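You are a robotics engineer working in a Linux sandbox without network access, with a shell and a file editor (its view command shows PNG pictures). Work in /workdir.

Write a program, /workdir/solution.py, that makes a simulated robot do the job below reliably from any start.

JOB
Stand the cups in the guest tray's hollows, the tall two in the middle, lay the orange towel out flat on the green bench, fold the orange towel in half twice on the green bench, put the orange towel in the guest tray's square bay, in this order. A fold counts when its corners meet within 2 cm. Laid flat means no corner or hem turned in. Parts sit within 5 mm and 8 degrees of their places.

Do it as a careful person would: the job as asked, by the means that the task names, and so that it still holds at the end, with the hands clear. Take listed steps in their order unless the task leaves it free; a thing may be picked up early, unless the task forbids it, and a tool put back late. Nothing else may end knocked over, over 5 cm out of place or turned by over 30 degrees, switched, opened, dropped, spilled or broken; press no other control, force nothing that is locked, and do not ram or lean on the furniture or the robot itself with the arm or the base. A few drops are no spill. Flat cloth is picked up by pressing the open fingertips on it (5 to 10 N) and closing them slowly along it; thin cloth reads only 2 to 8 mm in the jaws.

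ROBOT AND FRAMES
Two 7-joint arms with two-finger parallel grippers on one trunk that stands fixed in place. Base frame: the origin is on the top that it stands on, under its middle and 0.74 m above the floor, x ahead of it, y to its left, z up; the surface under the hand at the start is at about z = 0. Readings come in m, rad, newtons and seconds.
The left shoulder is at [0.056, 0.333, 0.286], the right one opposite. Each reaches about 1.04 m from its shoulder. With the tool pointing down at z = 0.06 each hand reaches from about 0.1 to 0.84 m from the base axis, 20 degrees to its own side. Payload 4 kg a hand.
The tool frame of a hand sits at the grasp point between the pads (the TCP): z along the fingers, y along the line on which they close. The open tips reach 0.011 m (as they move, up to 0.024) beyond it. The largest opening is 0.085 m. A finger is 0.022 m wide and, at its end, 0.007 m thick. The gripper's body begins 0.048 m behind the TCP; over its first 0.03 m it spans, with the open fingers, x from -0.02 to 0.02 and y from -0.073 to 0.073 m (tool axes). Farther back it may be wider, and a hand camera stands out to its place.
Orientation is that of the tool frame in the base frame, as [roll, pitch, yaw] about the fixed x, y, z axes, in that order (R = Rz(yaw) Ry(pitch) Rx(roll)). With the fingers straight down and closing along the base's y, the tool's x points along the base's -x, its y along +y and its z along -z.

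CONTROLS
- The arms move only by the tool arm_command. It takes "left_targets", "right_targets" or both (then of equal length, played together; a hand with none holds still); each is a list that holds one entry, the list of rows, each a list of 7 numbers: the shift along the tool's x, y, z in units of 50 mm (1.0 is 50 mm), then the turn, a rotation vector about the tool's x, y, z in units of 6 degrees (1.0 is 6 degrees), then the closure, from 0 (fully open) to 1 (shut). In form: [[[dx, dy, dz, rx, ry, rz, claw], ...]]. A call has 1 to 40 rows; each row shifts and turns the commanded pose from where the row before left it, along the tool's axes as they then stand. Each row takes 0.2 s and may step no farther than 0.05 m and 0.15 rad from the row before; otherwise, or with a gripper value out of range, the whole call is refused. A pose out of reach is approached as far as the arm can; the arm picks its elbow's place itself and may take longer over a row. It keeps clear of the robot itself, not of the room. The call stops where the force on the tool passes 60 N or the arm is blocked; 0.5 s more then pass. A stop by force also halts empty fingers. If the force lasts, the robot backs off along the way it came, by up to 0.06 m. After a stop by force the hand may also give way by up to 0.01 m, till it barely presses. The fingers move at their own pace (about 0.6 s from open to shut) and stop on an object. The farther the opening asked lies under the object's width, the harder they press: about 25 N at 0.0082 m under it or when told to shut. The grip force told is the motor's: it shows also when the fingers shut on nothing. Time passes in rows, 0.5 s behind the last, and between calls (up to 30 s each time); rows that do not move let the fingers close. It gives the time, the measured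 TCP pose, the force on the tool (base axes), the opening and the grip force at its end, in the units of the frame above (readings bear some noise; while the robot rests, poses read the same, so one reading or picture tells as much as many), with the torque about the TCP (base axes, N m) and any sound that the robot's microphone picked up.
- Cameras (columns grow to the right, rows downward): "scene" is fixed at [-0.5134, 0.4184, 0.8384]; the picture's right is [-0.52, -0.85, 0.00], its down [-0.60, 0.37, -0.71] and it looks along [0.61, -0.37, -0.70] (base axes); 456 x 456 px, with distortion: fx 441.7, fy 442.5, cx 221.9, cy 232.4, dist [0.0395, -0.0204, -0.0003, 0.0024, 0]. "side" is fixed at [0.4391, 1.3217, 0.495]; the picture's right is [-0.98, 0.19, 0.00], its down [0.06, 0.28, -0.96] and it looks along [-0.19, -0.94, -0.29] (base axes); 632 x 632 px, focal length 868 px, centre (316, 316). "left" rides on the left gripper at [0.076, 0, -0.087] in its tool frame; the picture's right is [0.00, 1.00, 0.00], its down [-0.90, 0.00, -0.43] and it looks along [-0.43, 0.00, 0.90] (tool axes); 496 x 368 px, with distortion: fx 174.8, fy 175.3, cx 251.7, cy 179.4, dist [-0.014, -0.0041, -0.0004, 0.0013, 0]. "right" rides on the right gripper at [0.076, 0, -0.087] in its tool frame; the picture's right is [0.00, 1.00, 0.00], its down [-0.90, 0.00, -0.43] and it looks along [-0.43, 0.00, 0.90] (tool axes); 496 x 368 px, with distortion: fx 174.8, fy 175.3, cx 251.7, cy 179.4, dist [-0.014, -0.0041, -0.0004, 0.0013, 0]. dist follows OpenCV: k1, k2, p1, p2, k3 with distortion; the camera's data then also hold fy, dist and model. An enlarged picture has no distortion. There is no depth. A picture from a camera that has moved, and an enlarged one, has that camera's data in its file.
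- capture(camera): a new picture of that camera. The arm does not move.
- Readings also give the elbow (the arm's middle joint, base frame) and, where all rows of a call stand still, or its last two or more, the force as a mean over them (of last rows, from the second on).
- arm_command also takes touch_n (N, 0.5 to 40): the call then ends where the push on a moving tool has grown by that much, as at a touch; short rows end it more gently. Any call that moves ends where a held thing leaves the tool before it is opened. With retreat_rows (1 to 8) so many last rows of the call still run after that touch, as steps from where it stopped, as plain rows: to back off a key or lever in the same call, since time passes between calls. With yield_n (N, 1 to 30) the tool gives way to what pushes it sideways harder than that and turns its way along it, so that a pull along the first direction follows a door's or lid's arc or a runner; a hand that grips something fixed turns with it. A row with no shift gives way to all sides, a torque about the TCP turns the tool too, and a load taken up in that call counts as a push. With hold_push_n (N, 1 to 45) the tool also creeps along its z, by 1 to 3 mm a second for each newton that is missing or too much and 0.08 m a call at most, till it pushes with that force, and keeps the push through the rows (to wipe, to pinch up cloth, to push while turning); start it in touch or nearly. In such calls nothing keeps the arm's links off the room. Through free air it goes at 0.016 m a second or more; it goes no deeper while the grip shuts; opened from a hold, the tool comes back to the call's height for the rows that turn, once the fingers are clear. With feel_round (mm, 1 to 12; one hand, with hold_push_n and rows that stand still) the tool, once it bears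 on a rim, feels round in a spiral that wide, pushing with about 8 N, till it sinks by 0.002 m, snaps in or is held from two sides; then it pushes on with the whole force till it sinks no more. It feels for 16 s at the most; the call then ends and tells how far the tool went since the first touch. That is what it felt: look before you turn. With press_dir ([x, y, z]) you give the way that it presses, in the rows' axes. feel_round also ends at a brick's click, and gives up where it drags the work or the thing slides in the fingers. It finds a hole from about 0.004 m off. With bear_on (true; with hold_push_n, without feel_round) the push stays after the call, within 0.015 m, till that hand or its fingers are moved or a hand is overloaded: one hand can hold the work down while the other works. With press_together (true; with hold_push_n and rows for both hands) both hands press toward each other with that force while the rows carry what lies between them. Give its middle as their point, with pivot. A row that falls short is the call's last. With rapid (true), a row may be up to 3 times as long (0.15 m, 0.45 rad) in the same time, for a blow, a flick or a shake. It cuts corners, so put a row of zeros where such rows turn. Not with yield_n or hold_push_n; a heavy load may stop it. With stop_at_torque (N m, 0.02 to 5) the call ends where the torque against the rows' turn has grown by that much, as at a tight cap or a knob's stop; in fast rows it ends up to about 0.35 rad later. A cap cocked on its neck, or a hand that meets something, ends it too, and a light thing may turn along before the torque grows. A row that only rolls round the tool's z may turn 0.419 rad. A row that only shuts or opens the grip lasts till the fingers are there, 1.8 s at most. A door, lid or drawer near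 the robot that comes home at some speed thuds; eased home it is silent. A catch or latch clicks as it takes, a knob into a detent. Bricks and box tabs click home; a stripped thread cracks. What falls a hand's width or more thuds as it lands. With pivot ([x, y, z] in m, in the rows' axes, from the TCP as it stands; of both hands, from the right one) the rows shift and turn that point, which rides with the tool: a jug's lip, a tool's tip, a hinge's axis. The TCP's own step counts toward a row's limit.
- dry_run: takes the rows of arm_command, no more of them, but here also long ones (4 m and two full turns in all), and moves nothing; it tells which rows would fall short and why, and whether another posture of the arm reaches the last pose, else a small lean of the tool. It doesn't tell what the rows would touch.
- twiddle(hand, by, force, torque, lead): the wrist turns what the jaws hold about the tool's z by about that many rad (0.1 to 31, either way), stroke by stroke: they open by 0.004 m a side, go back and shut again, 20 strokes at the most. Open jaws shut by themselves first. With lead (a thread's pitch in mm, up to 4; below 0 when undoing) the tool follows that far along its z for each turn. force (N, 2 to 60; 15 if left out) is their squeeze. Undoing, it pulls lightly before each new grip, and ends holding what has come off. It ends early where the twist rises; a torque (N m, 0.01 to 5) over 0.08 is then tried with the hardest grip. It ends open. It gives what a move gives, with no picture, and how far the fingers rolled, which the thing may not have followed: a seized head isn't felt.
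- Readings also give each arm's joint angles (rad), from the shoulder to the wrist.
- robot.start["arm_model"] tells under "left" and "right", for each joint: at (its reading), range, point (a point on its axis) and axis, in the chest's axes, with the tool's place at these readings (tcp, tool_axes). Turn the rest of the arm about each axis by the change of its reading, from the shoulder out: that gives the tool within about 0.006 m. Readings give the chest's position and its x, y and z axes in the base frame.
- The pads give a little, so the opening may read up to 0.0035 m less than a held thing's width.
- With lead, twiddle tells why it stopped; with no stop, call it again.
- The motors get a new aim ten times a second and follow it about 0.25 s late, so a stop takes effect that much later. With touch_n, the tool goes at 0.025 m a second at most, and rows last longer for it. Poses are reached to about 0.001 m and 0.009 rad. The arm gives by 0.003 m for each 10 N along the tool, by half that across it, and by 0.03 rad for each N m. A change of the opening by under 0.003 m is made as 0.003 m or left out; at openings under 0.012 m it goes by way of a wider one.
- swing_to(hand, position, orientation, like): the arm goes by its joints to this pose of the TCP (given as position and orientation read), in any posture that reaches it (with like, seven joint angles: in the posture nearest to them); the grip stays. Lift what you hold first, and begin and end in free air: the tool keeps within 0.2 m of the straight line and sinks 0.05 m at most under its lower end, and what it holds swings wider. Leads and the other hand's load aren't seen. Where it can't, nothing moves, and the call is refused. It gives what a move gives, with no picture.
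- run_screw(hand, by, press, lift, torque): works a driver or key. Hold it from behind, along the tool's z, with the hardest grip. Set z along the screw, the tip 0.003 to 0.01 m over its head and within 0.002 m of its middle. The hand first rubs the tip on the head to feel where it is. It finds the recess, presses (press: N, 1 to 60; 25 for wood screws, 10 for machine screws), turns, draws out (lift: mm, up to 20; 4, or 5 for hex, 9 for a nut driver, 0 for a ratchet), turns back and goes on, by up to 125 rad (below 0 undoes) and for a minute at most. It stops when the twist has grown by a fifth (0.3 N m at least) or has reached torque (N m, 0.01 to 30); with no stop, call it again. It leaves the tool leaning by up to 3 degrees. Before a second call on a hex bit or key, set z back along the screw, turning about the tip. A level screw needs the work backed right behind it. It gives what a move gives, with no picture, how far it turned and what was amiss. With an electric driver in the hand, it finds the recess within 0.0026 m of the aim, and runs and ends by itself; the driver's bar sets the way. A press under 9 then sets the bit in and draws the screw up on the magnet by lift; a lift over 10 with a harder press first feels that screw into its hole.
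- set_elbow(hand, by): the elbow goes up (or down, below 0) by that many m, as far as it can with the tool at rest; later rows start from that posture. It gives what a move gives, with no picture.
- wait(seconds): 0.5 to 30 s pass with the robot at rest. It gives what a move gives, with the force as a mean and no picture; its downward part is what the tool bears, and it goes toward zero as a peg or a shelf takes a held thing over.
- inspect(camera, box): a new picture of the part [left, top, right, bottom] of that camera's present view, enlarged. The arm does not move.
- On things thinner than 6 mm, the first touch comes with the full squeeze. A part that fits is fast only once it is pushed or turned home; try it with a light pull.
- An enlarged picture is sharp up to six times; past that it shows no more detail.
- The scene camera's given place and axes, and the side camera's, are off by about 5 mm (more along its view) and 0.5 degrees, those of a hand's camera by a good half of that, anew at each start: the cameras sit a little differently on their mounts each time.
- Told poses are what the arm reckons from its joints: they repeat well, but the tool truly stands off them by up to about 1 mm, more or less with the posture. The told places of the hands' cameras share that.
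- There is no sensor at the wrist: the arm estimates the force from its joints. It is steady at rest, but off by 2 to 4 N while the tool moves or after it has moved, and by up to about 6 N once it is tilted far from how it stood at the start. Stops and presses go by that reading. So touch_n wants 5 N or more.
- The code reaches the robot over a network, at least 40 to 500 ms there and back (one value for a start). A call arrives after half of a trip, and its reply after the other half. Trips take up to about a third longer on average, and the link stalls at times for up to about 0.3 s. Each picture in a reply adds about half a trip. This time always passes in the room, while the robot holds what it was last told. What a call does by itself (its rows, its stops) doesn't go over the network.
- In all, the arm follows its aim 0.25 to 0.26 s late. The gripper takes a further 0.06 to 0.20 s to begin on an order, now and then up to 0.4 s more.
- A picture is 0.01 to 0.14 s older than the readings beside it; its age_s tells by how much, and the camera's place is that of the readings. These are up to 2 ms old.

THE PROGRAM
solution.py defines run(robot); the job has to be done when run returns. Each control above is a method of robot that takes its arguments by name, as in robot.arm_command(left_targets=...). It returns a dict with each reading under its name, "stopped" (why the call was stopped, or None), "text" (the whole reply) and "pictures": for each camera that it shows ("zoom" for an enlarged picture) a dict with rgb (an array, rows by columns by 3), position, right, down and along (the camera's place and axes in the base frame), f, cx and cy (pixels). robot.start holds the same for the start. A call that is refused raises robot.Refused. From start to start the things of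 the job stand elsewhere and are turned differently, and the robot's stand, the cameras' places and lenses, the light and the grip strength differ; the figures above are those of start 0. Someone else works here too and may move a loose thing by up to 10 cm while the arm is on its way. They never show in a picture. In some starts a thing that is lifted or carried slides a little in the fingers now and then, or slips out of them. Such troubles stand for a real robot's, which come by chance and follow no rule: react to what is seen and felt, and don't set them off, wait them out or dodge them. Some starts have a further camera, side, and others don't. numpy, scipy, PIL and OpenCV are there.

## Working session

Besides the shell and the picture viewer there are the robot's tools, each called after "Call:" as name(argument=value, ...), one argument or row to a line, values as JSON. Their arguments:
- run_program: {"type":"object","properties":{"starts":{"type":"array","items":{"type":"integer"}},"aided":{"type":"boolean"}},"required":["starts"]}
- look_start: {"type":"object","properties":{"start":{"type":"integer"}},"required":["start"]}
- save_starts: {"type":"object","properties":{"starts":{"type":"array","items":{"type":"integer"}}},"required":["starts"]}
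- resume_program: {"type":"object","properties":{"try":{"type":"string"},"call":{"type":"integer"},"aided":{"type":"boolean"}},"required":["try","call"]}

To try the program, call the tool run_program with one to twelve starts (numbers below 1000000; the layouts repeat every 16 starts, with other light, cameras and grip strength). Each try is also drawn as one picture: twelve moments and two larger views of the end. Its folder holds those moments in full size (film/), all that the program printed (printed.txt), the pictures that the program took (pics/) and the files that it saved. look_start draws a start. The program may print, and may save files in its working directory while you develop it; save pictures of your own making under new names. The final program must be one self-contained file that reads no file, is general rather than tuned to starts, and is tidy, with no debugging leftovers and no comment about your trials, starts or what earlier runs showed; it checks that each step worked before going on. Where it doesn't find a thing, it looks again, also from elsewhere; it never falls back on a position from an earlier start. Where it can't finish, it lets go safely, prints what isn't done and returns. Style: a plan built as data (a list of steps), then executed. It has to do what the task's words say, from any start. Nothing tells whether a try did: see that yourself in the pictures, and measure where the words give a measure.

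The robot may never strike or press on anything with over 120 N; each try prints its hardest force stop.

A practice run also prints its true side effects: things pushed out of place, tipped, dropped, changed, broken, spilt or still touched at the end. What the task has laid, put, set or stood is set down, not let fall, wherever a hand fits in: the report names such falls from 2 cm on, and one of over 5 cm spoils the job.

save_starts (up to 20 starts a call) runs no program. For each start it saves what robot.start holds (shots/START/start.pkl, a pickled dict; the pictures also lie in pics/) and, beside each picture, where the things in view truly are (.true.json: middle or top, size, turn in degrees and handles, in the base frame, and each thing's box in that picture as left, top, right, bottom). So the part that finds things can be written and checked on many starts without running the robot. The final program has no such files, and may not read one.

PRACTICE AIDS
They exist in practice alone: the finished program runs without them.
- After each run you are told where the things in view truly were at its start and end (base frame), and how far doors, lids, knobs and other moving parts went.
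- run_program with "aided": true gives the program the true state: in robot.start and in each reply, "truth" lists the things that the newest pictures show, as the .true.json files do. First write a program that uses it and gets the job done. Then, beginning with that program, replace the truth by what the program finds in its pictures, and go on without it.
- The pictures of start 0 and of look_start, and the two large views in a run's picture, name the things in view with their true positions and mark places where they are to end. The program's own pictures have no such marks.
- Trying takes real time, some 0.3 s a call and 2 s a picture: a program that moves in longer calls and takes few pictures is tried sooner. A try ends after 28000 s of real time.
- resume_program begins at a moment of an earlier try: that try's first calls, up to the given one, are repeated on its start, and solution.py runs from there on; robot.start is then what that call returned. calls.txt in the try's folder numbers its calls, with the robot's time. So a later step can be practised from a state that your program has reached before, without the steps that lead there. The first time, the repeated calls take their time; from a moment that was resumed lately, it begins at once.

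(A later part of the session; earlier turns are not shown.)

Call:
run_program(
  starts=[0,1,2,3,4,5,6,7,8,9,10,11],
  aided=true,
)

```text
start 0: the program ran to its end; ended at 30 s after 9 calls; force stops 0; side effects: guest towel is still touched; picture: runs/011_start0/film.png
truly, at the start (base frame, m): low tasting cup middle [0.213, 0.237, 0.014], turned -147.0 degrees; tall aroma cup middle [0.025, 0.18, 0.025], turned -79.0 degrees; tall aroma cup middle [0.1, 0.132, 0.025], turned 3.0 degrees; low tasting cup middle [0.183, 0.085, 0.014], turned -44.0 degrees; orange towel middle [0.408, -0.195, 0.019], its own corners [[0.423, -0.109, 0.002], [0.378, -0.175, 0.001], [0.329, -0.248, 0.001], [0.531, -0.185, 0.01]], 24% lying open; green bench top [0.345, -0.195, 0.0], turned -90.0 degrees; guest tray's square bay top [0.452, 0.23, 0.006], turned -90.0 degrees; guest tray middle [0.42, 0.23, 0.009], turned -90.0 degrees; red tape gun middle [0.254, 0.552, 0.029], turned 5.0 degrees
truly, at the end (base frame, m): low tasting cup middle [0.213, 0.237, 0.014], turned -147.0 degrees; tall aroma cup middle [0.025, 0.18, 0.025], turned -79.0 degrees; tall aroma cup middle [0.1, 0.132, 0.025], turned 3.0 degrees; low tasting cup middle [0.183, 0.085, 0.014], turned -44.0 degrees; orange towel middle [0.448, -0.176, 0.065], its own corners [[0.357, -0.093, 0.004], [0.42, -0.186, 0.001], [0.4, -0.193, 0.124], [0.524, -0.149, 0.155]], 22% lying open; green bench top [0.345, -0.195, 0.0], turned -90.0 degrees; guest tray's square bay top [0.452, 0.23, 0.006], turned -90.0 degrees; folded teal t-shirt middle [0.33, -0.61, 0.031], turned -89.0 degrees; guest tray middle [0.42, 0.23, 0.009], turned -90.0 degrees; folded teal t-shirt middle [0.34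, -0.606, 0.01], turned -91.0 degrees
failed

start 1: the program ran to its end; ended at 30 s after 9 calls; force stops 0; side effects: guest towel is still touched; picture: runs/011_start1/film.png
truly, at the start (base frame, m): low tasting cup middle [0.133, 0.248, 0.014], turned -149.0 degrees; tall aroma cup middle [0.181, -0.034, 0.025], turned 55.0 degrees; tall aroma cup middle [0.242, 0.065, 0.025], turned -85.0 degrees; low tasting cup middle [0.092, 0.129, 0.014], turned 173.0 degrees; orange towel middle [0.336, -0.192, 0.019], its own corners [[0.345, -0.106, 0.002], [0.309, -0.172, 0.001], [0.254, -0.239, 0.002], [0.456, -0.179, 0.016]], 23% lying open; green bench top [0.345, -0.195, 0.0], turned -90.0 degrees; guest tray's square bay top [0.452, 0.23, 0.006], turned -90.0 degrees; guest tray middle [0.42, 0.23, 0.009], turned -90.0 degrees; red tape gun middle [0.254, 0.552, 0.029], turned 5.0 degrees
truly, at the end (base frame, m): low tasting cup middle [0.133, 0.248, 0.014], turned -149.0 degrees; tall aroma cup middle [0.181, -0.034, 0.025], turned 55.0 degrees; tall aroma cup middle [0.242, 0.065, 0.025], turned -85.0 degrees; low tasting cup middle [0.092, 0.129, 0.014], turned 173.0 degrees; orange towel middle [0.338, -0.195, 0.023], its own corners [[0.342, -0.103, 0.002], [0.31, -0.172, 0.001], [0.297, -0.265, 0.035], [0.42, -0.204, 0.035]], 20% lying open; green bench top [0.345, -0.195, 0.0], turned -90.0 degrees; guest tray's square bay top [0.452, 0.23, 0.006], turned -90.0 degrees; folded teal t-shirt middle [0.34, -0.606, 0.01], turned -91.0 degrees; folded teal t-shirt middle [0.33, -0.61, 0.031], turned -89.0 degrees; guest tray middle [0.42, 0.23, 0.009], turned -90.0 degrees
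failed

start 2: the program ran to its end; ended at 236 s after 75 calls; force stops 0; side effects: none; picture: runs/011_start2/film.png
truly, at the start (base frame, m): low tasting cup middle [0.198, 0.125, 0.014], turned -149.0 degrees; tall aroma cup middle [0.091, 0.174, 0.025], turned 32.0 degrees; tall aroma cup middle [0.287, 0.072, 0.025], turned 93.0 degrees; low tasting cup middle [0.204, 0.282, 0.014], turned 76.0 degrees; orange towel middle [0.385, -0.156, 0.018], its own corners [[0.338, -0.055, 0.001], [0.353, -0.145, 0.001], [0.357, -0.294, 0.002], [0.469, -0.095, 0.021]], 23% lying open; green bench top [0.345, -0.195, 0.0], turned -90.0 degrees; guest tray's square bay top [0.452, 0.23, 0.006], turned -90.0 degrees; guest tray middle [0.42, 0.23, 0.009], turned -90.0 degrees; red tape gun middle [0.254, 0.552, 0.029], turned 5.0 degrees
truly, at the end (base frame, m): low tasting cup middle [0.198, 0.125, 0.014], turned -149.0 degrees; tall aroma cup middle [0.091, 0.174, 0.025], turned 32.0 degrees; tall aroma cup middle [0.285, 0.081, 0.025], turned 118.0 degrees; low tasting cup middle [0.204, 0.282, 0.014], turned 76.0 degrees; orange towel middle [0.454, 0.229, 0.018], its own corners [[0.397, 0.191, 0.01], [0.399, 0.159, 0.015], [0.391, 0.158, 0.01], [0.409, 0.203, 0.007]], 23% lying open; green bench top [0.345, -0.195, 0.0], turned -90.0 degrees; guest tray's square bay top [0.452, 0.23, 0.006], turned -90.0 degrees; folded teal t-shirt middle [0.33, -0.61, 0.031], turned -89.0 degrees; folded teal t-shirt middle [0.34, -0.606, 0.01], turned -91.0 degrees; guest tray middle [0.42, 0.23, 0.009], turned -90.0 degrees; teal t-shirt middle [0.629, -0.624, 0.032], its own corners (two of the hem, then the upper outer ends) [[0.611, -0.685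, 0.007], [0.605, -0.625, 0.006], [0.609, -0.542, 0.006], [0.662, -0.693, 0.006]], the middle of its top edge [0.649, -0.57, 0.011], 22% lying open; bamboo basket middle [0.62, -0.63, 0.03], turned -90.0 degrees; red tape gun middle [0.254, 0.552, 0.029], turned 5.0 degrees

start 3: the program ran to its end; ended at 255 s after 85 calls; force stops 0; side effects: none; picture: runs/011_start3/film.png
truly, at the start (base frame, m): low tasting cup middle [0.157, 0.306, 0.014], turned 104.0 degrees; tall aroma cup middle [0.23, 0.166, 0.025], turned 24.0 degrees; tall aroma cup middle [0.235, 0.059, 0.025], turned -28.0 degrees; low tasting cup middle [0.072, 0.091, 0.014], turned -93.0 degrees; orange towel middle [0.428, -0.257, 0.017], its own corners [[0.43, -0.169, 0.003], [0.402, -0.239, 0.001], [0.343, -0.33, 0.004], [0.536, -0.221, 0.013]], 25% lying open; green bench top [0.345, -0.195, 0.0], turned -90.0 degrees; guest tray's square bay top [0.452, 0.23, 0.006], turned -90.0 degrees; guest tray middle [0.42, 0.23, 0.009], turned -90.0 degrees; red tape gun middle [0.253, 0.552, 0.029], turned 5.0 degrees; leaflet middle [0.603, 0.775, 0.133], turned -90.0 degrees
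truly, at the end (base frame, m): low tasting cup middle [0.157, 0.306, 0.014], turned 104.0 degrees; tall aroma cup middle [0.23, 0.166, 0.025], turned 24.0 degrees; tall aroma cup middle [0.235, 0.059, 0.025], turned -28.0 degrees; low tasting cup middle [0.072, 0.091, 0.014], turned -93.0 degrees; orange towel middle [0.451, 0.246, 0.02], its own corners [[0.389, 0.234, 0.011], [0.38, 0.205, 0.012], [0.4, 0.181, 0.009], [0.4, 0.228, 0.011]], 21% lying open; green bench top [0.345, -0.195, 0.0], turned -90.0 degrees; guest tray's square bay top [0.452, 0.23, 0.006], turned -90.0 degrees; folded teal t-shirt middle [0.33, -0.61, 0.031], turned -89.0 degrees; folded teal t-shirt middle [0.34, -0.606, 0.01], turned -91.0 degrees; guest tray middle [0.42, 0.23, 0.009], turned -90.0 degrees; teal t-shirt middle [0.629, -0.624, 0.032], its own corners (two of the hem, then the upper outer ends) [[0.611, -0.685, 0.007], [0.606, -0.625, 0.006], [0.609, -0.542, 0.006], [0.662, -0.693, 0.006]], the middle of its top edge [0.649, -0.57, 0.011], 22% lying open; bamboo basket middle [0.62, -0.63, 0.03], turned -90.0 degrees; red tape gun middle [0.253, 0.552, 0.029], turned 5.0 degrees

start 4: the program ran to its end; ended at 153 s after 59 calls; force stops 0; side effects: none; picture: runs/011_start4/film.png
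truly, at the start (base frame, m): low tasting cup middle [0.155, 0.342, 0.014], turned 88.0 degrees; tall aroma cup middle [0.181, 0.006, 0.025], turned 109.0 degrees; tall aroma cup middle [0.198, 0.269, 0.025], turned -162.0 degrees; low tasting cup middle [0.084, 0.056, 0.014], turned 172.0 degrees; orange towel middle [0.407, -0.25, 0.018], its own corners [[0.402, -0.143, 0.001], [0.374, -0.229, 0.001], [0.336, -0.345, 0.019], [0.503, -0.209, 0.019]], 24% lying open; green bench top [0.345, -0.195, 0.0], turned -90.0 degrees; guest tray's square bay top [0.452, 0.23, 0.006], turned -90.0 degrees; guest tray middle [0.42, 0.23, 0.009], turned -90.0 degrees; red tape gun middle [0.253, 0.552, 0.029], turned 5.0 degrees
truly, at the end (base frame, m): low tasting cup middle [0.155, 0.342, 0.014], turned 88.0 degrees; tall aroma cup middle [0.181, 0.006, 0.025], turned 109.0 degrees; tall aroma cup middle [0.198, 0.269, 0.025], turned -162.0 degrees; low tasting cup middle [0.084, 0.056, 0.014], turned 172.0 degrees; orange towel middle [0.498, -0.059, 0.005], its own corners [[0.57, -0.188, 0.018], [0.6, 0.058, 0.001], [0.4, 0.085, 0.012], [0.374, -0.186, 0.003]], 72% lying open; green bench top [0.345, -0.195, 0.0], turned -90.0 degrees; guest tray's square bay top [0.452, 0.23, 0.006], turned -90.0 degrees; folded teal t-shirt middle [0.33, -0.61, 0.031], turned -89.0 degrees; folded teal t-shirt middle [0.34, -0.606, 0.01], turned -91.0 degrees; teal t-shirt middle [0.629, -0.624, 0.032], its own corners (two of the hem, then the upper outer ends) [[0.611, -0.685, 0.007], [0.606, -0.625, 0.006], [0.609, -0.542, 0.006], [0.662, -0.693, 0.006]], the middle of its top edge [0.649, -0.57, 0.011], 22% lying open; bamboo basket middle [0.62, -0.63, 0.03], turned -90.0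 degrees

start 5: the program ran to its end; ended at 208 s after 75 calls; force stops 0; side effects: none; picture: runs/011_start5/film.png
truly, at the start (base frame, m): low tasting cup middle [0.167, 0.231, 0.014], turned -67.0 degrees; tall aroma cup middle [0.241, 0.295, 0.025], turned -156.0 degrees; tall aroma cup middle [0.087, 0.063, 0.025], turned 104.0 degrees; low tasting cup middle [0.18, 0.015, 0.014], turned -177.0 degrees; orange towel middle [0.436, -0.2, 0.017], its own corners [[0.408, -0.12, 0.002], [0.406, -0.193, 0.001], [0.377, -0.263, 0.002], [0.547, -0.145, 0.017]], 24% lying open; green bench top [0.345, -0.195, 0.0], turned -90.0 degrees; guest tray's square bay top [0.452, 0.23, 0.006], turned -90.0 degrees; guest tray middle [0.42, 0.23, 0.009], turned -90.0 degrees; red tape gun middle [0.253, 0.552, 0.029], turned 5.0 degrees
truly, at the end (base frame, m): low tasting cup middle [0.167, 0.231, 0.014], turned -67.0 degrees; tall aroma cup middle [0.241, 0.295, 0.025], turned -156.0 degrees; tall aroma cup middle [0.087, 0.063, 0.025], turned 104.0 degrees; low tasting cup middle [0.18, 0.015, 0.014], turned -177.0 degrees; orange towel middle [0.452, 0.218, 0.014], its own corners [[0.383, 0.15, 0.007], [0.403, 0.156, 0.015], [0.397, 0.15, 0.016], [0.405, 0.142, 0.012]], 25% lying open; green bench top [0.345, -0.195, 0.0], turned -90.0 degrees; guest tray's square bay top [0.452, 0.23, 0.006], turned -90.0 degrees; folded teal t-shirt middle [0.33, -0.61, 0.031], turned -89.0 degrees; folded teal t-shirt middle [0.34, -0.606, 0.01], turned -91.0 degrees; guest tray middle [0.42, 0.23, 0.009], turned -90.0 degrees; teal t-shirt middle [0.629, -0.624, 0.032], its own corners (two of the hem, then the upper outer ends) [[0.611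, -0.685, 0.007], [0.606, -0.625, 0.006], [0.609, -0.542, 0.006], [0.662, -0.693, 0.006]], the middle of its top edge [0.649, -0.57, 0.011], 22% lying open; bamboo basket middle [0.62, -0.63, 0.03], turned -90.0 degrees; red tape gun middle [0.253, 0.552, 0.029], turned 5.0 degrees

start 6: the program ran to its end; ended at 152 s after 57 calls; force stops 0; side effects: none; picture: runs/011_start6/film.png
truly, at the start (base frame, m): low tasting cup middle [0.107, -0.014, 0.014], turned 161.0 degrees; tall aroma cup middle [0.186, 0.227, 0.025], turned 178.0 degrees; tall aroma cup middle [0.198, 0.129, 0.025], turned 159.0 degrees; low tasting cup middle [0.073, 0.232, 0.014], turned -43.0 degrees; orange towel middle [0.369, -0.172, 0.018], its own corners [[0.337, -0.09, 0.007], [0.342, -0.167, 0.001], [0.315, -0.268, 0.002], [0.453, -0.103, 0.011]], 24% lying open; green bench top [0.295, -0.195, 0.0], turned -90.0 degrees; guest tray's square bay top [0.402, 0.23, 0.006], turned -90.0 degrees; guest tray middle [0.37, 0.23, 0.009], turned -90.0 degrees
truly, at the end (base frame, m): low tasting cup middle [0.107, -0.014, 0.014], turned 161.0 degrees; tall aroma cup middle [0.186, 0.227, 0.025], turned 178.0 degrees; tall aroma cup middle [0.198, 0.129, 0.025], turned 159.0 degrees; low tasting cup middle [0.073, 0.232, 0.014], turned -43.0 degrees; orange towel middle [0.38, -0.073, 0.003], its own corners [[0.5, -0.211, 0.001], [0.328, -0.204, 0.003], [0.357, 0.046, 0.003], [0.486, 0.045, 0.001]], 78% lying open; green bench top [0.295, -0.195, 0.0], turned -90.0 degrees; guest tray's square bay top [0.402, 0.23, 0.006], turned -90.0 degrees; folded teal t-shirt middle [0.28, -0.61, 0.031], turned -89.0 degrees; folded teal t-shirt middle [0.29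, -0.606, 0.01], turned -91.0 degrees; teal t-shirt middle [0.579, -0.624, 0.032], its own corners (two of the hem, then the upper outer ends) [[0.561, -0.685, 0.007], [0.555, -0.625, 0.006], [0.559, -0.542, 0.006], [0.612, -0.693, 0.006]], the middle of its top edge [0.599, -0.57, 0.011], 22% lying open; bamboo basket middle [0.57, -0.63, 0.03], turned -90.0 degrees

start 7: the program ran to its end; ended at 28 s after 9 calls; force stops 0; side effects: guest towel is still touched; picture: runs/011_start7/film.png
truly, at the start (base frame, m): low tasting cup middle [0.118, 0.148, 0.014], turned 64.0 degrees; tall aroma cup middle [0.139, 0.065, 0.025], turned -74.0 degrees; tall aroma cup middle [0.193, 0.358, 0.025], turned 88.0 degrees; low tasting cup middle [0.233, 0.195, 0.014], turned 130.0 degrees; orange towel middle [0.408, -0.29, 0.015], its own corners [[0.433, -0.204, 0.003], [0.386, -0.268, 0.001], [0.307, -0.343, 0.002], [0.514, -0.266, 0.001]], 25% lying open; green bench top [0.345, -0.195, 0.0], turned -90.0 degrees; guest tray's square bay top [0.452, 0.23, 0.006], turned -90.0 degrees; guest tray middle [0.42, 0.23, 0.009], turned -90.0 degrees; red tape gun middle [0.253, 0.552, 0.029], turned 5.0 degrees
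truly, at the end (base frame, m): low tasting cup middle [0.118, 0.148, 0.014], turned 64.0 degrees; tall aroma cup middle [0.139, 0.065, 0.025], turned -74.0 degrees; tall aroma cup middle [0.193, 0.358, 0.025], turned 88.0 degrees; low tasting cup middle [0.233, 0.195, 0.014], turned 130.0 degrees; orange towel middle [0.429, -0.278, 0.061], its own corners [[0.428, -0.193, 0.001], [0.399, -0.282, 0.001], [0.382, -0.311, 0.121], [0.504, -0.241, 0.11]], 19% lying open; green bench top [0.345, -0.195, 0.0], turned -90.0 degrees; guest tray's square bay top [0.452, 0.23, 0.006], turned -90.0 degrees; folded teal t-shirt middle [0.33, -0.61, 0.031], turned -89.0 degrees; folded teal t-shirt middle [0.34, -0.606, 0.01], turned -91.0 degrees; teal t-shirt middle [0.629, -0.624, 0.032], its own corners (two of the hem, then the upper outer ends) [[0.611, -0.685, 0.007], [0.606, -0.625, 0.006], [0.609, -0.542, 0.006], [0.662, -0.693, 0.006]], the middle of its top edge [0.649, -0.57, 0.011], 22% lying open; bamboo basket middle [0.62, -0.63, 0.03], turned -90.0 degrees
failed

start 8: the program ran to its end; ended at 62 s after 20 calls; force stops 0; side effects: guest towel is still touched; picture: runs/011_start8/film.png
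truly, at the start (base frame, m): low tasting cup middle [0.143, 0.087, 0.014], turned -16.0 degrees; tall aroma cup middle [0.12, 0.219, 0.025], turned -80.0 degrees; tall aroma cup middle [0.179, -0.005, 0.025], turned 155.0 degrees; low tasting cup middle [0.161, 0.307, 0.014], turned 129.0 degrees; orange towel middle [0.356, -0.185, 0.018], its own corners [[0.305, -0.062, 0.001], [0.328, -0.16, 0.001], [0.296, -0.224, 0.001], [0.478, -0.173, 0.006]], 25% lying open; green bench top [0.345, -0.195, 0.0], turned -90.0 degrees; guest tray's square bay top [0.452, 0.23, 0.006], turned -90.0 degrees; guest tray middle [0.42, 0.23, 0.009], turned -90.0 degrees; red tape gun middle [0.254, 0.552, 0.029], turned 5.0 degrees
truly, at the end (base frame, m): low tasting cup middle [0.143, 0.087, 0.014], turned -16.0 degrees; tall aroma cup middle [0.12, 0.219, 0.025], turned -80.0 degrees; tall aroma cup middle [0.179, -0.005, 0.025], turned 155.0 degrees; low tasting cup middle [0.161, 0.307, 0.014], turned 129.0 degrees; orange towel middle [0.444, -0.044, 0.099], its own corners [[0.49, -0.034, 0.168], [0.471, -0.021, 0.001], [0.445, -0.133, 0.024], [0.387, -0.015, 0.182]], 15% lying open; green bench top [0.345, -0.195, 0.0], turned -90.0 degrees; guest tray's square bay top [0.452, 0.23, 0.006], turned -90.0 degrees; guest tray middle [0.42, 0.23, 0.009], turned -90.0 degrees
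failed

start 9: the program ran to its end; ended at 174 s after 59 calls; force stops 0; side effects: none; picture: runs/011_start9/film.png
truly, at the start (base frame, m): low tasting cup middle [0.191, 0.261, 0.014], turned -74.0 degrees; tall aroma cup middle [0.0, 0.462, 0.025], turned 96.0 degrees; tall aroma cup middle [0.106, 0.231, 0.025], turned -10.0 degrees; low tasting cup middle [0.168, 0.39, 0.014], turned 50.0 degrees; orange towel middle [0.414, -0.021, 0.017], its own corners [[0.418, 0.065, 0.002], [0.388, -0.004, 0.001], [0.332, -0.101, 0.004], [0.522, 0.005, 0.018]], 23% lying open; green bench top [0.295, -0.045, 0.0], turned -90.0 degrees; guest tray's square bay top [0.402, 0.38, 0.006], turned -90.0 degrees; red tape gun middle [0.204, 0.702, 0.029], turned 5.0 degrees; guest tray middle [0.37, 0.38, 0.009], turned -90.0 degrees; leaflet middle [0.554, 0.925, 0.133], turned -90.0 degrees
truly, at the end (base frame, m): low tasting cup middle [0.191, 0.261, 0.014], turned -74.0 degrees; tall aroma cup middle [0.0, 0.462, 0.025], turned 96.0 degrees; tall aroma cup middle [0.106, 0.231, 0.025], turned -10.0 degrees; low tasting cup middle [0.168, 0.39, 0.014], turned 50.0 degrees; orange towel middle [0.507, 0.008, 0.003], its own corners [[0.376, 0.13, 0.016], [0.396, -0.136, 0.001], [0.555, -0.115, 0.005], [0.539, 0.14, 0.015]], 77% lying open; green bench top [0.295, -0.045, 0.0], turned -90.0 degrees; guest tray's square bay top [0.402, 0.38, 0.006], turned -90.0 degrees; folded teal t-shirt middle [0.28, -0.46, 0.031], turned -89.0 degrees; folded teal t-shirt middle [0.29, -0.456, 0.01], turned -91.0 degrees; teal t-shirt middle [0.579, -0.474, 0.032], its own corners (two of the hem, then the upper outer ends) [[0.561, -0.535, 0.007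], [0.555, -0.475, 0.006], [0.559, -0.392, 0.006], [0.612, -0.543, 0.006]], the middle of its top edge [0.599, -0.42, 0.011], 22% lying open; bamboo basket middle [0.57, -0.48, 0.03], turned -90.0 degrees

start 10: the program ran to its end; ended at 77 s after 29 calls; force stops 0; side effects: gt tray is still touched; guest towel is still touched; picture: runs/011_start10/film.png
truly, at the start (base frame, m): low tasting cup middle [0.24, 0.305, 0.014], turned 94.0 degrees; tall aroma cup middle [0.233, 0.245, 0.025], turned -179.0 degrees; tall aroma cup middle [0.215, 0.121, 0.025], turned -152.0 degrees; low tasting cup middle [0.048, 0.151, 0.014], turned 37.0 degrees; orange towel middle [0.375, -0.149, 0.015], its own corners [[0.401, -0.065, 0.002], [0.353, -0.127, 0.001], [0.272, -0.215, 0.001], [0.48, -0.139, 0.002]], 24% lying open; green bench top [0.345, -0.195, 0.0], turned -90.0 degrees; guest tray's square bay top [0.452, 0.23, 0.006], turned -90.0 degrees; guest tray middle [0.42, 0.23, 0.009], turned -90.0 degrees
truly, at the end (base frame, m): low tasting cup middle [0.24, 0.305, 0.014], turned 94.0 degrees; tall aroma cup middle [0.233, 0.245, 0.025], turned -179.0 degrees; tall aroma cup middle [0.215, 0.121, 0.025], turned -152.0 degrees; low tasting cup middle [0.048, 0.151, 0.014], turned 37.0 degrees; orange towel middle [0.525, -0.057, 0.003], its own corners [[0.458, 0.089, 0.017], [0.379, -0.152, 0.001], [0.551, -0.208, 0.003], [0.555, 0.062, 0.003]], 69% lying open; green bench top [0.345, -0.195, 0.0], turned -90.0 degrees; guest tray's square bay top [0.452, 0.212, 0.006], turned -91.0 degrees; guest tray middle [0.42, 0.212, 0.009], turned -91.0 degrees
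failed

start 11: the program ran to its end; ended at 198 s after 64 calls; force stops 0; side effects: none; picture: runs/011_start11/film.png
truly, at the start (base frame, m): low tasting cup middle [0.223, 0.268, 0.014], turned 44.0 degrees; tall aroma cup middle [0.183, 0.14, 0.025], turned 34.0 degrees; tall aroma cup middle [0.124, 0.246, 0.025], turned -144.0 degrees; low tasting cup middle [0.176, 0.352, 0.014], turned 161.0 degrees; orange towel middle [0.395, -0.206, 0.016], its own corners [[0.389, -0.121, 0.002], [0.363, -0.194, 0.001], [0.32, -0.302, 0.004], [0.495, -0.159, 0.002]], 25% lying open; green bench top [0.345, -0.145, 0.0], turned -90.0 degrees; guest tray's square bay top [0.452, 0.28, 0.006], turned -90.0 degrees; guest tray middle [0.42, 0.28, 0.009], turned -90.0 degrees; red tape gun middle [0.254, 0.602, 0.029], turned 5.0 degrees
truly, at the end (base frame, m): low tasting cup middle [0.223, 0.268, 0.014], turned 44.0 degrees; tall aroma cup middle [0.183, 0.14, 0.025], turned 34.0 degrees; tall aroma cup middle [0.124, 0.246, 0.025], turned -144.0 degrees; low tasting cup middle [0.176, 0.352, 0.014], turned 161.0 degrees; orange towel middle [0.459, 0.292, 0.015], its own corners [[0.372, 0.247, 0.007], [0.399, 0.235, 0.012], [0.417, 0.201, 0.007], [0.408, 0.232, 0.007]], 28% lying open; green bench top [0.345, -0.145, 0.0], turned -90.0 degrees; guest tray's square bay top [0.452, 0.28, 0.006], turned -90.0 degrees; folded teal t-shirt middle [0.33, -0.56, 0.031], turned -89.0 degrees; folded teal t-shirt middle [0.34, -0.556, 0.01], turned -91.0 degrees; guest tray middle [0.42, 0.28, 0.009], turned -90.0 degrees; teal t-shirt middle [0.629, -0.574, 0.032], its own corners (two of the hem, then the upper outer ends) [[0.611, -0.635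, 0.007], [0.605, -0.575, 0.006], [0.609, -0.492, 0.006], [0.662, -0.643, 0.006]], the middle of its top edge [0.649, -0.52, 0.011], 22% lying open; bamboo basket middle [0.62, -0.58, 0.03], turned -90.0 degrees; red tape gun middle [0.254, 0.602, 0.029], turned 5.0 degrees
```

```bash
cd /workdir; cat > dev/sum9.py <<'E'
import sys,re,ast,numpy as np,glob
run=sys.argv[1]
for d in sorted(glob.glob(f'/workdir/runs/{run}_start*'),key=lambda d:int(d.split('start')[1])):
    out=[d.split('start')[1]+':']; L=open(d+'/log.txt').read().split('\n')
    for l in L:
        if l.startswith('HELD'): out.append('H'+'/'.join(str(round(1e3*x,1)) for x in ast.literal_eval(l[5:])))
        if l.startswith('AREA'):
            m=re.match(r'AREA (\S+) (\[.*?\]) (\[.*?\]) (\S+)',l); out.append(f"A{m[1][3:]}(L{min(ast.literal_eval(m[2]))*1e3:.0f},c{max(ast.literal_eval(m[3]))*1e3:.0f},{m[4]})")
        if l.startswith('IRON'): out.append('iron')
        if l.startswith('VAR'): out.append('\n    '+l)
        m=re.match(r'GAPS (\S+) along (\[.*?\]) across (\[.*?\]) (\S+) (\S+)',l)
        if m:
            C=np.array([ast.literal_eval(m[2]),ast.literal_eval(m[3])]).T; D=np.linalg.norm(C[:,None]-C,axis=-1)
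            g=np.sort(D,axis=1)[:,1].max() if D.max()>150 else D.max(); out.append(f"{m[1]}={g:.0f}"+(f"(z{float(m[5])*1e3:.0f})" if m[1] in('1','2','bay') else ''))
        if l.startswith('BAY'): out.append(l)
        if 'Error' in l or 'Trouble:' in l: out.append('!!'+l[-60:]+' :: '+[x for x in L if x.startswith('  t')][-1][-230:])
    print(*out)
E
python3 dev/sum9.py 011
```

```text
0: H3.9/2.0 !!<run_path>.Trouble: an arm did not get to its pose :: 0.2238,0.1767] F[-23.0,-10.1,0.4] w0.002 g7.0 ez0.66 q[-0.4,0.5,-1.0,1.9,0.5,1.0,-1.4]  {'left hand out of reach, approached as far as the arm can': 'row 6 (row 6: the arm would meet the other arm; short by 0.01 m and 0.035 rad)'}
1: H3.7/1.9 !!<run_path>.Trouble: an arm did not get to its pose :: 74,-0.2717,0.0727] F[-3.7,1.0,-0.1] w0.0019 g16.5 ez0.68 q[0.4,0.4,0.1,2.4,0.1,0.4,0.9]  {'left hand out of reach, approached as far as the arm can': 'row 1 (row 1: the arm would meet the other arm; short by 0.003 m and 0.0 rad)'}
2: H4.8/1.5 A361(L115,c53,0.48) H2.8/3.6 A574(L213,c12,0.72) H2.4/2.4 A744(L259,c7,0.94) H2.4/2.4 A747(L270,c8,0.97) 
    VAR 2 0.06 0.5 0.016 0 0 H2.0/2.4 hang=10 laid=13 opened=13 left=13 1=13(z15) H3.2 hang=53 laid=28 opened=28 left=27 2=27(z25) H9.7 hang=31 laid=38 bay=49(z37) BAY [0.452, 0.23] [0.454, 0.229, 0.018]
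3: H4.4/2.4 A415(L172,c40,0.56) H3.2/2.4 A599(L209,c28,0.78) H2.0/2.4 A727(L258,c6,0.95) H2.4/2.4 A718(L260,c8,0.94) H2.4/2.0 A74(L269,c6,0.96) 
    VAR 3 0.06 0.78 0.012 0.02 0 H2.0/2.0 hang=16 laid=16 opened=16 left=16 1=16(z15) H3.2 hang=37 laid=47 opened=47 left=47 2=47(z33) H5.2 hang=27 laid=27 bay=54(z48) BAY [0.452, 0.23] [0.451, 0.246, 0.02]
4: H4.3/2.9 A275(L114,c25,0.35) H2.9/3.2 A48(L203,c15,0.64) H2.4/3.2 A354(L135,c35,0.47) H2.9/2.4 A444(L156,c59,0.58) H4.0/2.9 A548(L193,c16,0.72)
5: H5.3/2.1 A572(L210,c45,0.76) H5.3/2.3 A495(L174,c26,0.66) H2.3/2.3 A713(L255,c24,0.94) iron A733(L264,c18,0.97) iron A737(L264,c10,0.97) 
    VAR 5 0.075 0.78 0.012 0 1 H2.3/2.3 hang=35 laid=23 opened=23 left=18 1=18(z27) H3.2 hang=62 laid=24 opened=21 left=21 2=21(z40) H4.4 hang=24 laid=27 bay=24(z47) BAY [0.452, 0.23] [0.452, 0.218, 0.014]
6: H3.2/2.7 A53(L177,c49,0.71) H4.1/8.3 A57(L206,c27,0.76) H2.4/2.4 A664(L247,c8,0.9) H2.7/2.0 A668(L249,c9,0.89) H9.5/2.4 A579(L212,c14,0.78)
7: H3.2/2.8 !!<run_path>.Trouble: an arm did not get to its pose :: .3175,0.1575] F[-18.8,-12.1,1.1] w0.002 g32.8 ez0.47 q[-0.9,1.1,-1.8,2.1,1.1,1.5,0.7]  {'left hand out of reach, approached as far as the arm can': 'row 5 (row 5: the arm would meet the other arm; short by 0.023 m and 0.087 rad)'}
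8: H3.9/3.5 A413(L198,c16,0.56) H5.1/2.3 !!<run_path>.Trouble: an arm did not get to its pose :: ,1.3,-0.7] stopped in row 19 (right hand): the arm was blocked (forearm on the other arm); the comman {'the left forearm leant on something, up to 68 N': '', 'hardest press of base, trunk or arm so far': '76 N', 'stops so far': 1}
9: H4.0/2.6 A515(L194,c58,0.69) H3.6/3.3 A443(L200,c8,0.58) H4.0/2.0 A419(L130,c44,0.55) H4.3/2.3 A35(L20,c50,0.47) H2.3/3.3 A588(L215,c18,0.77)
10: H5.5/2.5 A561(L226,c22,0.75) H4.5/2.5 A538(L172,c21,0.7) !!<run_path>.Trouble: an arm did not get to its pose ::   t 77.3 arm | l [0.4665,0.0868,0.034] F[0.6,-1.7,14.2] w0.0413 g2.3 ez0.59 q[0.3,0.8,-0.3,1.7,0.4,0.7,2.5] | r [0.3993,-0.127,0.0244] F[-0.5,-0.5,9.6] w0.0365 g0.6 ez0.61 q[0.4,0.7,-0.2,2.0,0.2,0.5,2.1]  
11: H4.8/2.9 A549(L198,c10,0.72) H2.3/2.3 A626(L217,c8,0.82) H2.3/2.3 A75(L269,c5,0.96) 
    VAR 11 0.06 0.78 0.012 0.02 2 H2.3/2.3 hang=17 laid=9 opened=9 left=9 1=9(z17) H3.6 hang=48 laid=49 opened=49 left=49 2=49(z40) H3.6 hang=60 laid=64 opened=64 left=64 bay=64(z47) BAY [0.452, 0.28] [0.459, 0.292, 0.015]
```

```bash
cd /workdir; cat > dev/seq.py <<'E'
from PIL import Image,ImageDraw
import glob,sys
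run=sys.argv[1]; ks=sys.argv[2].split(','); pats=sys.argv[3].split(','); n=int(sys.argv[4]); S=int(sys.argv[5]) if len(sys.argv)>5 else 250; half=int(sys.argv[6]) if len(sys.argv)>6 else 200
W=Image.new('RGB',(n*S,len(ks)*S))
for r,k in enumerate(ks):
    fs=[f for f in sorted(glob.glob(f'/workdir/runs/{run}_start{k}/v*.png')) if f[:-4].split('_')[-1] in pats]
    for i,f in enumerate(fs[:n]):
        im=Image.open(f).convert('RGB'); w,h=im.size; q=min(half,w//2); im=im.crop((w//2-q,h//2-q,w//2+q,h//2+q)).resize((S,S),Image.LANCZOS); ImageDraw.Draw(im).text((2,2),k+' '+f.split('/')[-1][:-4],fill=(0,0,255)); W.paste(im,(S*i,S*r))
W.save('/workdir/tmp/m.png')
E
python3 dev/seq.py 011 4,6,9,2,3,11 plan 5 280 210
```

```text
(no output)
```

View /workdir/tmp/m.png

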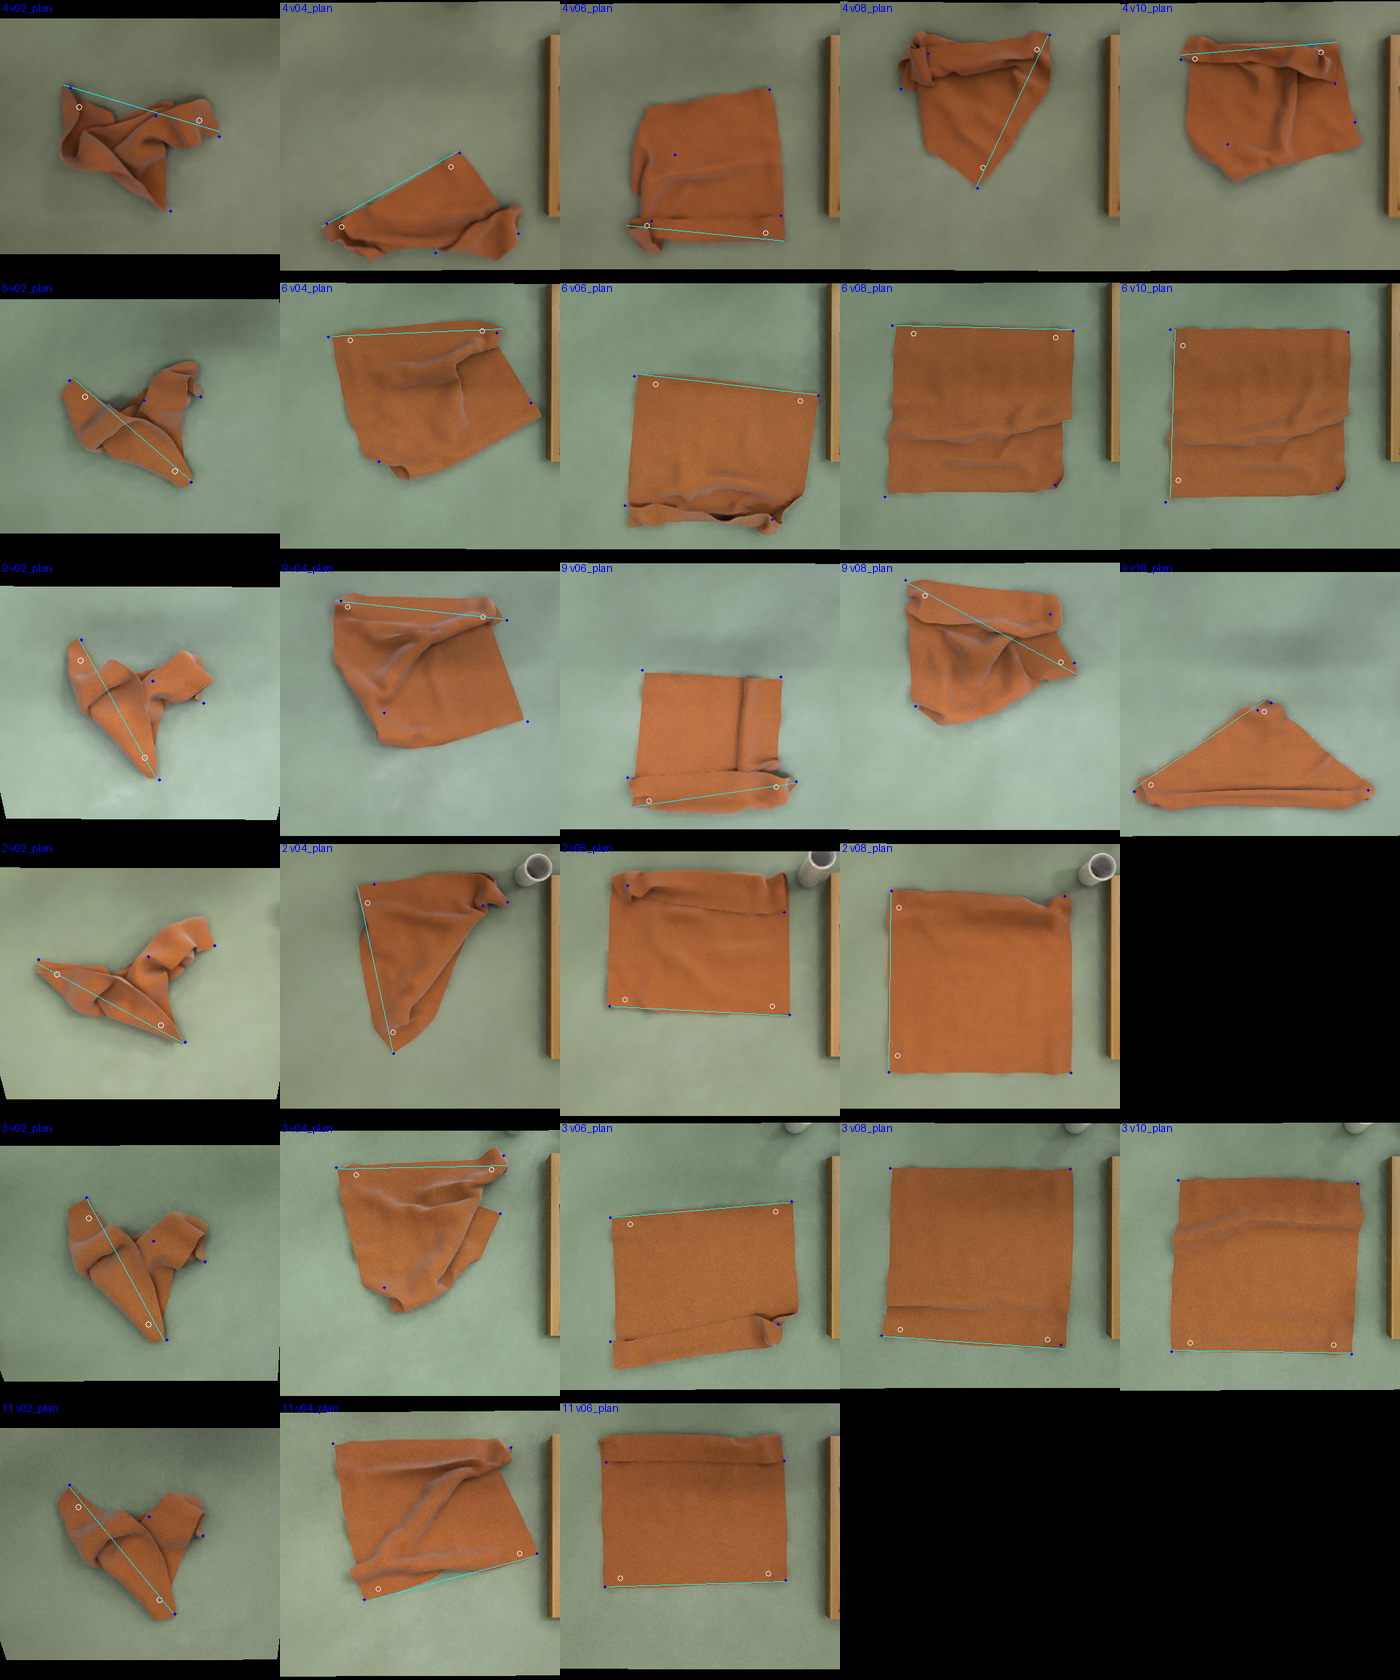

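```bash
cd /workdir; python3 dev/seq.py 011 2,3,5,11 fold1,fold2,bay,iron 5 280 170; for d in 010_start{0,13,4,5} 011_start{2,3,5,11}; do echo $d; grep -A7 'TOWEL fold1' runs/$d/log.txt | grep -m1 'TOWEL fold1' | cut -c7-130;  sed -n '/TOWEL fold1/,$p' runs/$d/log.txt | grep -m1 'TOWEL pinched' | cut -c7-130; sed -n '/TOWEL fold1/,$p' runs/$d/log.txt | grep -m2 'GAPS hang\|GAPS laid' | cut -c6-130; done; for k in 0 1 7; do grep '^  t' runs/011_start$k/log.txt | tail -n 2 | cut -c1-250; grep EDGE runs/011_start$k/log.txt | sed 's/np.float64//g' | cut -c50-340; done
```

```text
010_start0
fold1 [[0.381, 0.053, 0.001], [0.378, 0.057, 0.002], [0.376, -0.214, 0.013], [0.381, -0.214, 0.001]] 0.49 0.016
pinched [[0.383, 0.027, 0.001], [0.383, 0.026, 0.006], [0.377, -0.18, 0.014], [0.38, -0.181, 0.001]] 0.38 0.057
hang along [-116, -110, -158, -142] across [-385, -393, -364, -377] 0.08 0.148
laid along [-105, -94, -137, -132] across [-381, -382, -365, -372] 0.22 0.034
010_start13
fold1 [[0.39, 0.058, 0.003], [0.378, -0.215, 0.005], [0.381, -0.22, 0.001], [0.395, 0.055, 0.001]] 0.51 0.013
pinched [[0.385, 0.02, 0.003], [0.381, -0.189, 0.006], [0.384, -0.198, 0.001], [0.39, 0.018, 0.002]] 0.4 0.049
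hang along [-132, -167, -124, -133] across [-383, -395, -386, -386] 0.08 0.147
laid along [-98, -112, -111, -102] across [-375, -370, -386, -380] 0.22 0.046
010_start4
fold1 [[0.378, 0.058, 0.002], [0.378, -0.217, 0.004], [0.383, -0.22, 0.001], [0.381, 0.056, 0.001]] 0.52 0.009
pinched [[0.381, 0.028, 0.002], [0.384, -0.184, 0.004], [0.389, -0.188, 0.001], [0.385, 0.028, 0.001]] 0.39 0.056
hang along [-115, -158, -128, -115] across [-371, -378, -384, -381] 0.08 0.141
laid along [-117, -138, -137, -129] across [-373, -382, -384, -387] 0.24 0.04
010_start5
fold1 [[0.384, 0.057, 0.003], [0.386, -0.216, 0.003], [0.39, -0.216, 0.001], [0.387, 0.056, 0.001]] 0.53 0.011
pinched [[0.384, 0.024, 0.003], [0.388, -0.186, 0.003], [0.392, -0.19, 0.001], [0.386, 0.024, 0.001]] 0.4 0.054
hang along [-122, -178, -128, -125] across [-375, -388, -383, -381] 0.1 0.137
laid along [-98, -141, -125, -116] across [-369, -386, -388, -380] 0.24 0.05
011_start2
fold1 [[0.381, 0.062, 0.001], [0.373, -0.211, 0.008], [0.381, -0.219, 0.007], [0.393, 0.058, 0.001]] 0.51 0.015
pinched [[0.375, 0.028, 0.001], [0.361, -0.172, 0.01], [0.367, -0.182, 0.008], [0.386, 0.025, 0.001]] 0.39 0.058
hang along [-149, -199, -183, -147] across [-378, -396, -372, -384] 0.09 0.147
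laid along [-110, -134, -138, -128] across [-370, -374, -366, -390] 0.24 0.041
011_start3
fold1 [[0.378, 0.056, 0.006], [0.373, -0.215, 0.001], [0.388, -0.22, 0.001], [0.386, 0.056, 0.001]] 0.51 0.015
pinched [[0.366, 0.018, 0.005], [0.367, -0.182, 0.004], [0.384, -0.202, 0.001], [0.374, 0.021, 0.001]] 0.42 0.053
hang along [-134, -162, -170, -153] across [-388, -387, -395, -397] 0.1 0.148
laid along [-135, -149, -178, -149] across [-383, -386, -402, -400] 0.27 0.038
011_start5
fold1 [[0.391, 0.046, 0.027], [0.393, -0.218, 0.002], [0.409, -0.227, 0.001], [0.384, 0.049, 0.001]] 0.51 0.027
pinched [[0.389, 0.011, 0.026], [0.375, -0.169, 0.001], [0.388, -0.181, 0.002], [0.38, 0.015, 0.001]] 0.39 0.058
hang along [-139, -199, -197, -169] across [-384, -370, -385, -368] 0.11 0.143
laid along [-148, -161, -168, -159] across [-388, -371, -374, -372] 0.24 0.042
011_start11
fold1 [[0.377, 0.112, 0.002], [0.383, -0.164, 0.011], [0.386, -0.172, 0.001], [0.383, 0.107, 0.001]] 0.5 0.017
pinched [[0.366, 0.074, 0.002], [0.378, -0.133, 0.012], [0.38, -0.155, 0.001], [0.372, 0.071, 0.002]] 0.42 0.053
hang along [-99, -145, -139, -111] across [-384, -398, -390, -395] 0.11 0.148
laid along [-78, -107, -127, -98] across [-384, -397, -390, -399] 0.26 0.04
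  t 25.7 arm | l [0.4912,-0.1979,0.0459] F[7.6,1.4,-6.2] w0.0039 g2.1 ez0.46 q[0.9,1.2,-0.0,0.7,0.0,1.2,0.4] | r [0.3764,-0.2429,0.0489] F[-8.3,-2.8,3.6] w0.002 g7.1 ez0.65 q[0.3,0.5,0.0,2.3,0.0,0.4,-1.3]  
  t 29.5 arm | l [0.5196,-0.1436,0.1728] F[21.2,7.4,-2.3] w0.0031 g25.1 ez0.52 q[0.8,1.0,0.0,0.7,-0.0,1.5,0.2] | r [0.428,-0.2238,0.1767] F[-23.0,-10.1,0.4] w0.002 g7.0 ez0.66 q[-0.4,0.5,-1.0,1.9,0.5,1.0,-1.4]  {'left hand out of reach, approached as
865] -1.275 {'left': Pose(xy=array([ 0.50676369, -0.19546257]), z=0.0, heading=(1.8666421031740845), opening=0.044, lean=(0.0), roll=-0.0), 'right': Pose(xy=array([ 0.36267514, -0.25375242]), z=0.0, heading=(-4.154743816206352), opening=0.044, lean=(0.0), roll=-0.0)}
  t 27.9 arm | l [0.4059,-0.2012,0.0476] F[2.2,-1.0,-1.9] w0.0037 g23.5 ez0.36 q[0.6,1.4,-1.4,1.0,1.3,1.5,-0.5] | r [0.3065,-0.2714,0.0486] F[-5.2,0.2,0.4] w0.0019 g16.5 ez0.66 q[0.4,0.5,0.1,2.4,0.1,0.3,0.8]  
  t 30.0 arm | l [0.4041,-0.2016,0.0707] F[2.7,-1.6,0.4] w0.0037 g23.9 ez0.46 q[0.7,1.2,-0.9,1.0,0.8,1.3,-0.3] | r [0.3074,-0.2717,0.0727] F[-3.7,1.0,-0.1] w0.0019 g16.5 ez0.68 q[0.4,0.4,0.1,2.4,0.1,0.4,0.9]  {'left hand out of reach, approached as f
842] -1.1161 {'left': Pose(xy=array([ 0.42257296, -0.19317588]), z=0.0, heading=(2.02549338790781), opening=0.044, lean=(0.0), roll=-0.0), 'right': Pose(xy=array([ 0.2873451 , -0.26614865]), z=0.0, heading=(-1.9014974290794313), opening=0.044, lean=(-0.10471975511965978), roll=0.0)}
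  t 21.4 arm | l [0.478,-0.3118,0.0472] F[9.1,0.9,-4.4] w0.0032 g33.3 ez0.42 q[1.0,1.2,0.0,0.6,-0.1,1.1,0.2] | r [0.3566,-0.3449,0.047] F[-4.9,-1.4,-0.1] w0.0028 g3.6 ez0.66 q[-0.2,0.5,-0.1,2.3,0.2,0.3,1.6]  
  t 27.8 arm | l [0.4972,-0.2693,0.1421] F[18.6,10.4,-4.5] w0.0032 g33.6 ez0.48 q[0.9,1.1,0.0,0.6,-0.1,1.3,0.1] | r [0.393,-0.3175,0.1575] F[-18.8,-12.1,1.1] w0.002 g32.8 ez0.47 q[-0.9,1.1,-1.8,2.1,1.1,1.5,0.7]  {'left hand out of reach, approached a
09] -1.3944 {'left': Pose(xy=array([ 0.49395446, -0.31087895]), z=0.0, heading=(2.009026220667625), opening=0.044, lean=(0.20943951023931956), roll=-0.0), 'right': Pose(xy=array([ 0.33936086, -0.3480679 ]), z=0.0, heading=(-1.3943658207213177), opening=0.044, lean=(0.0), roll=0.0)}
```

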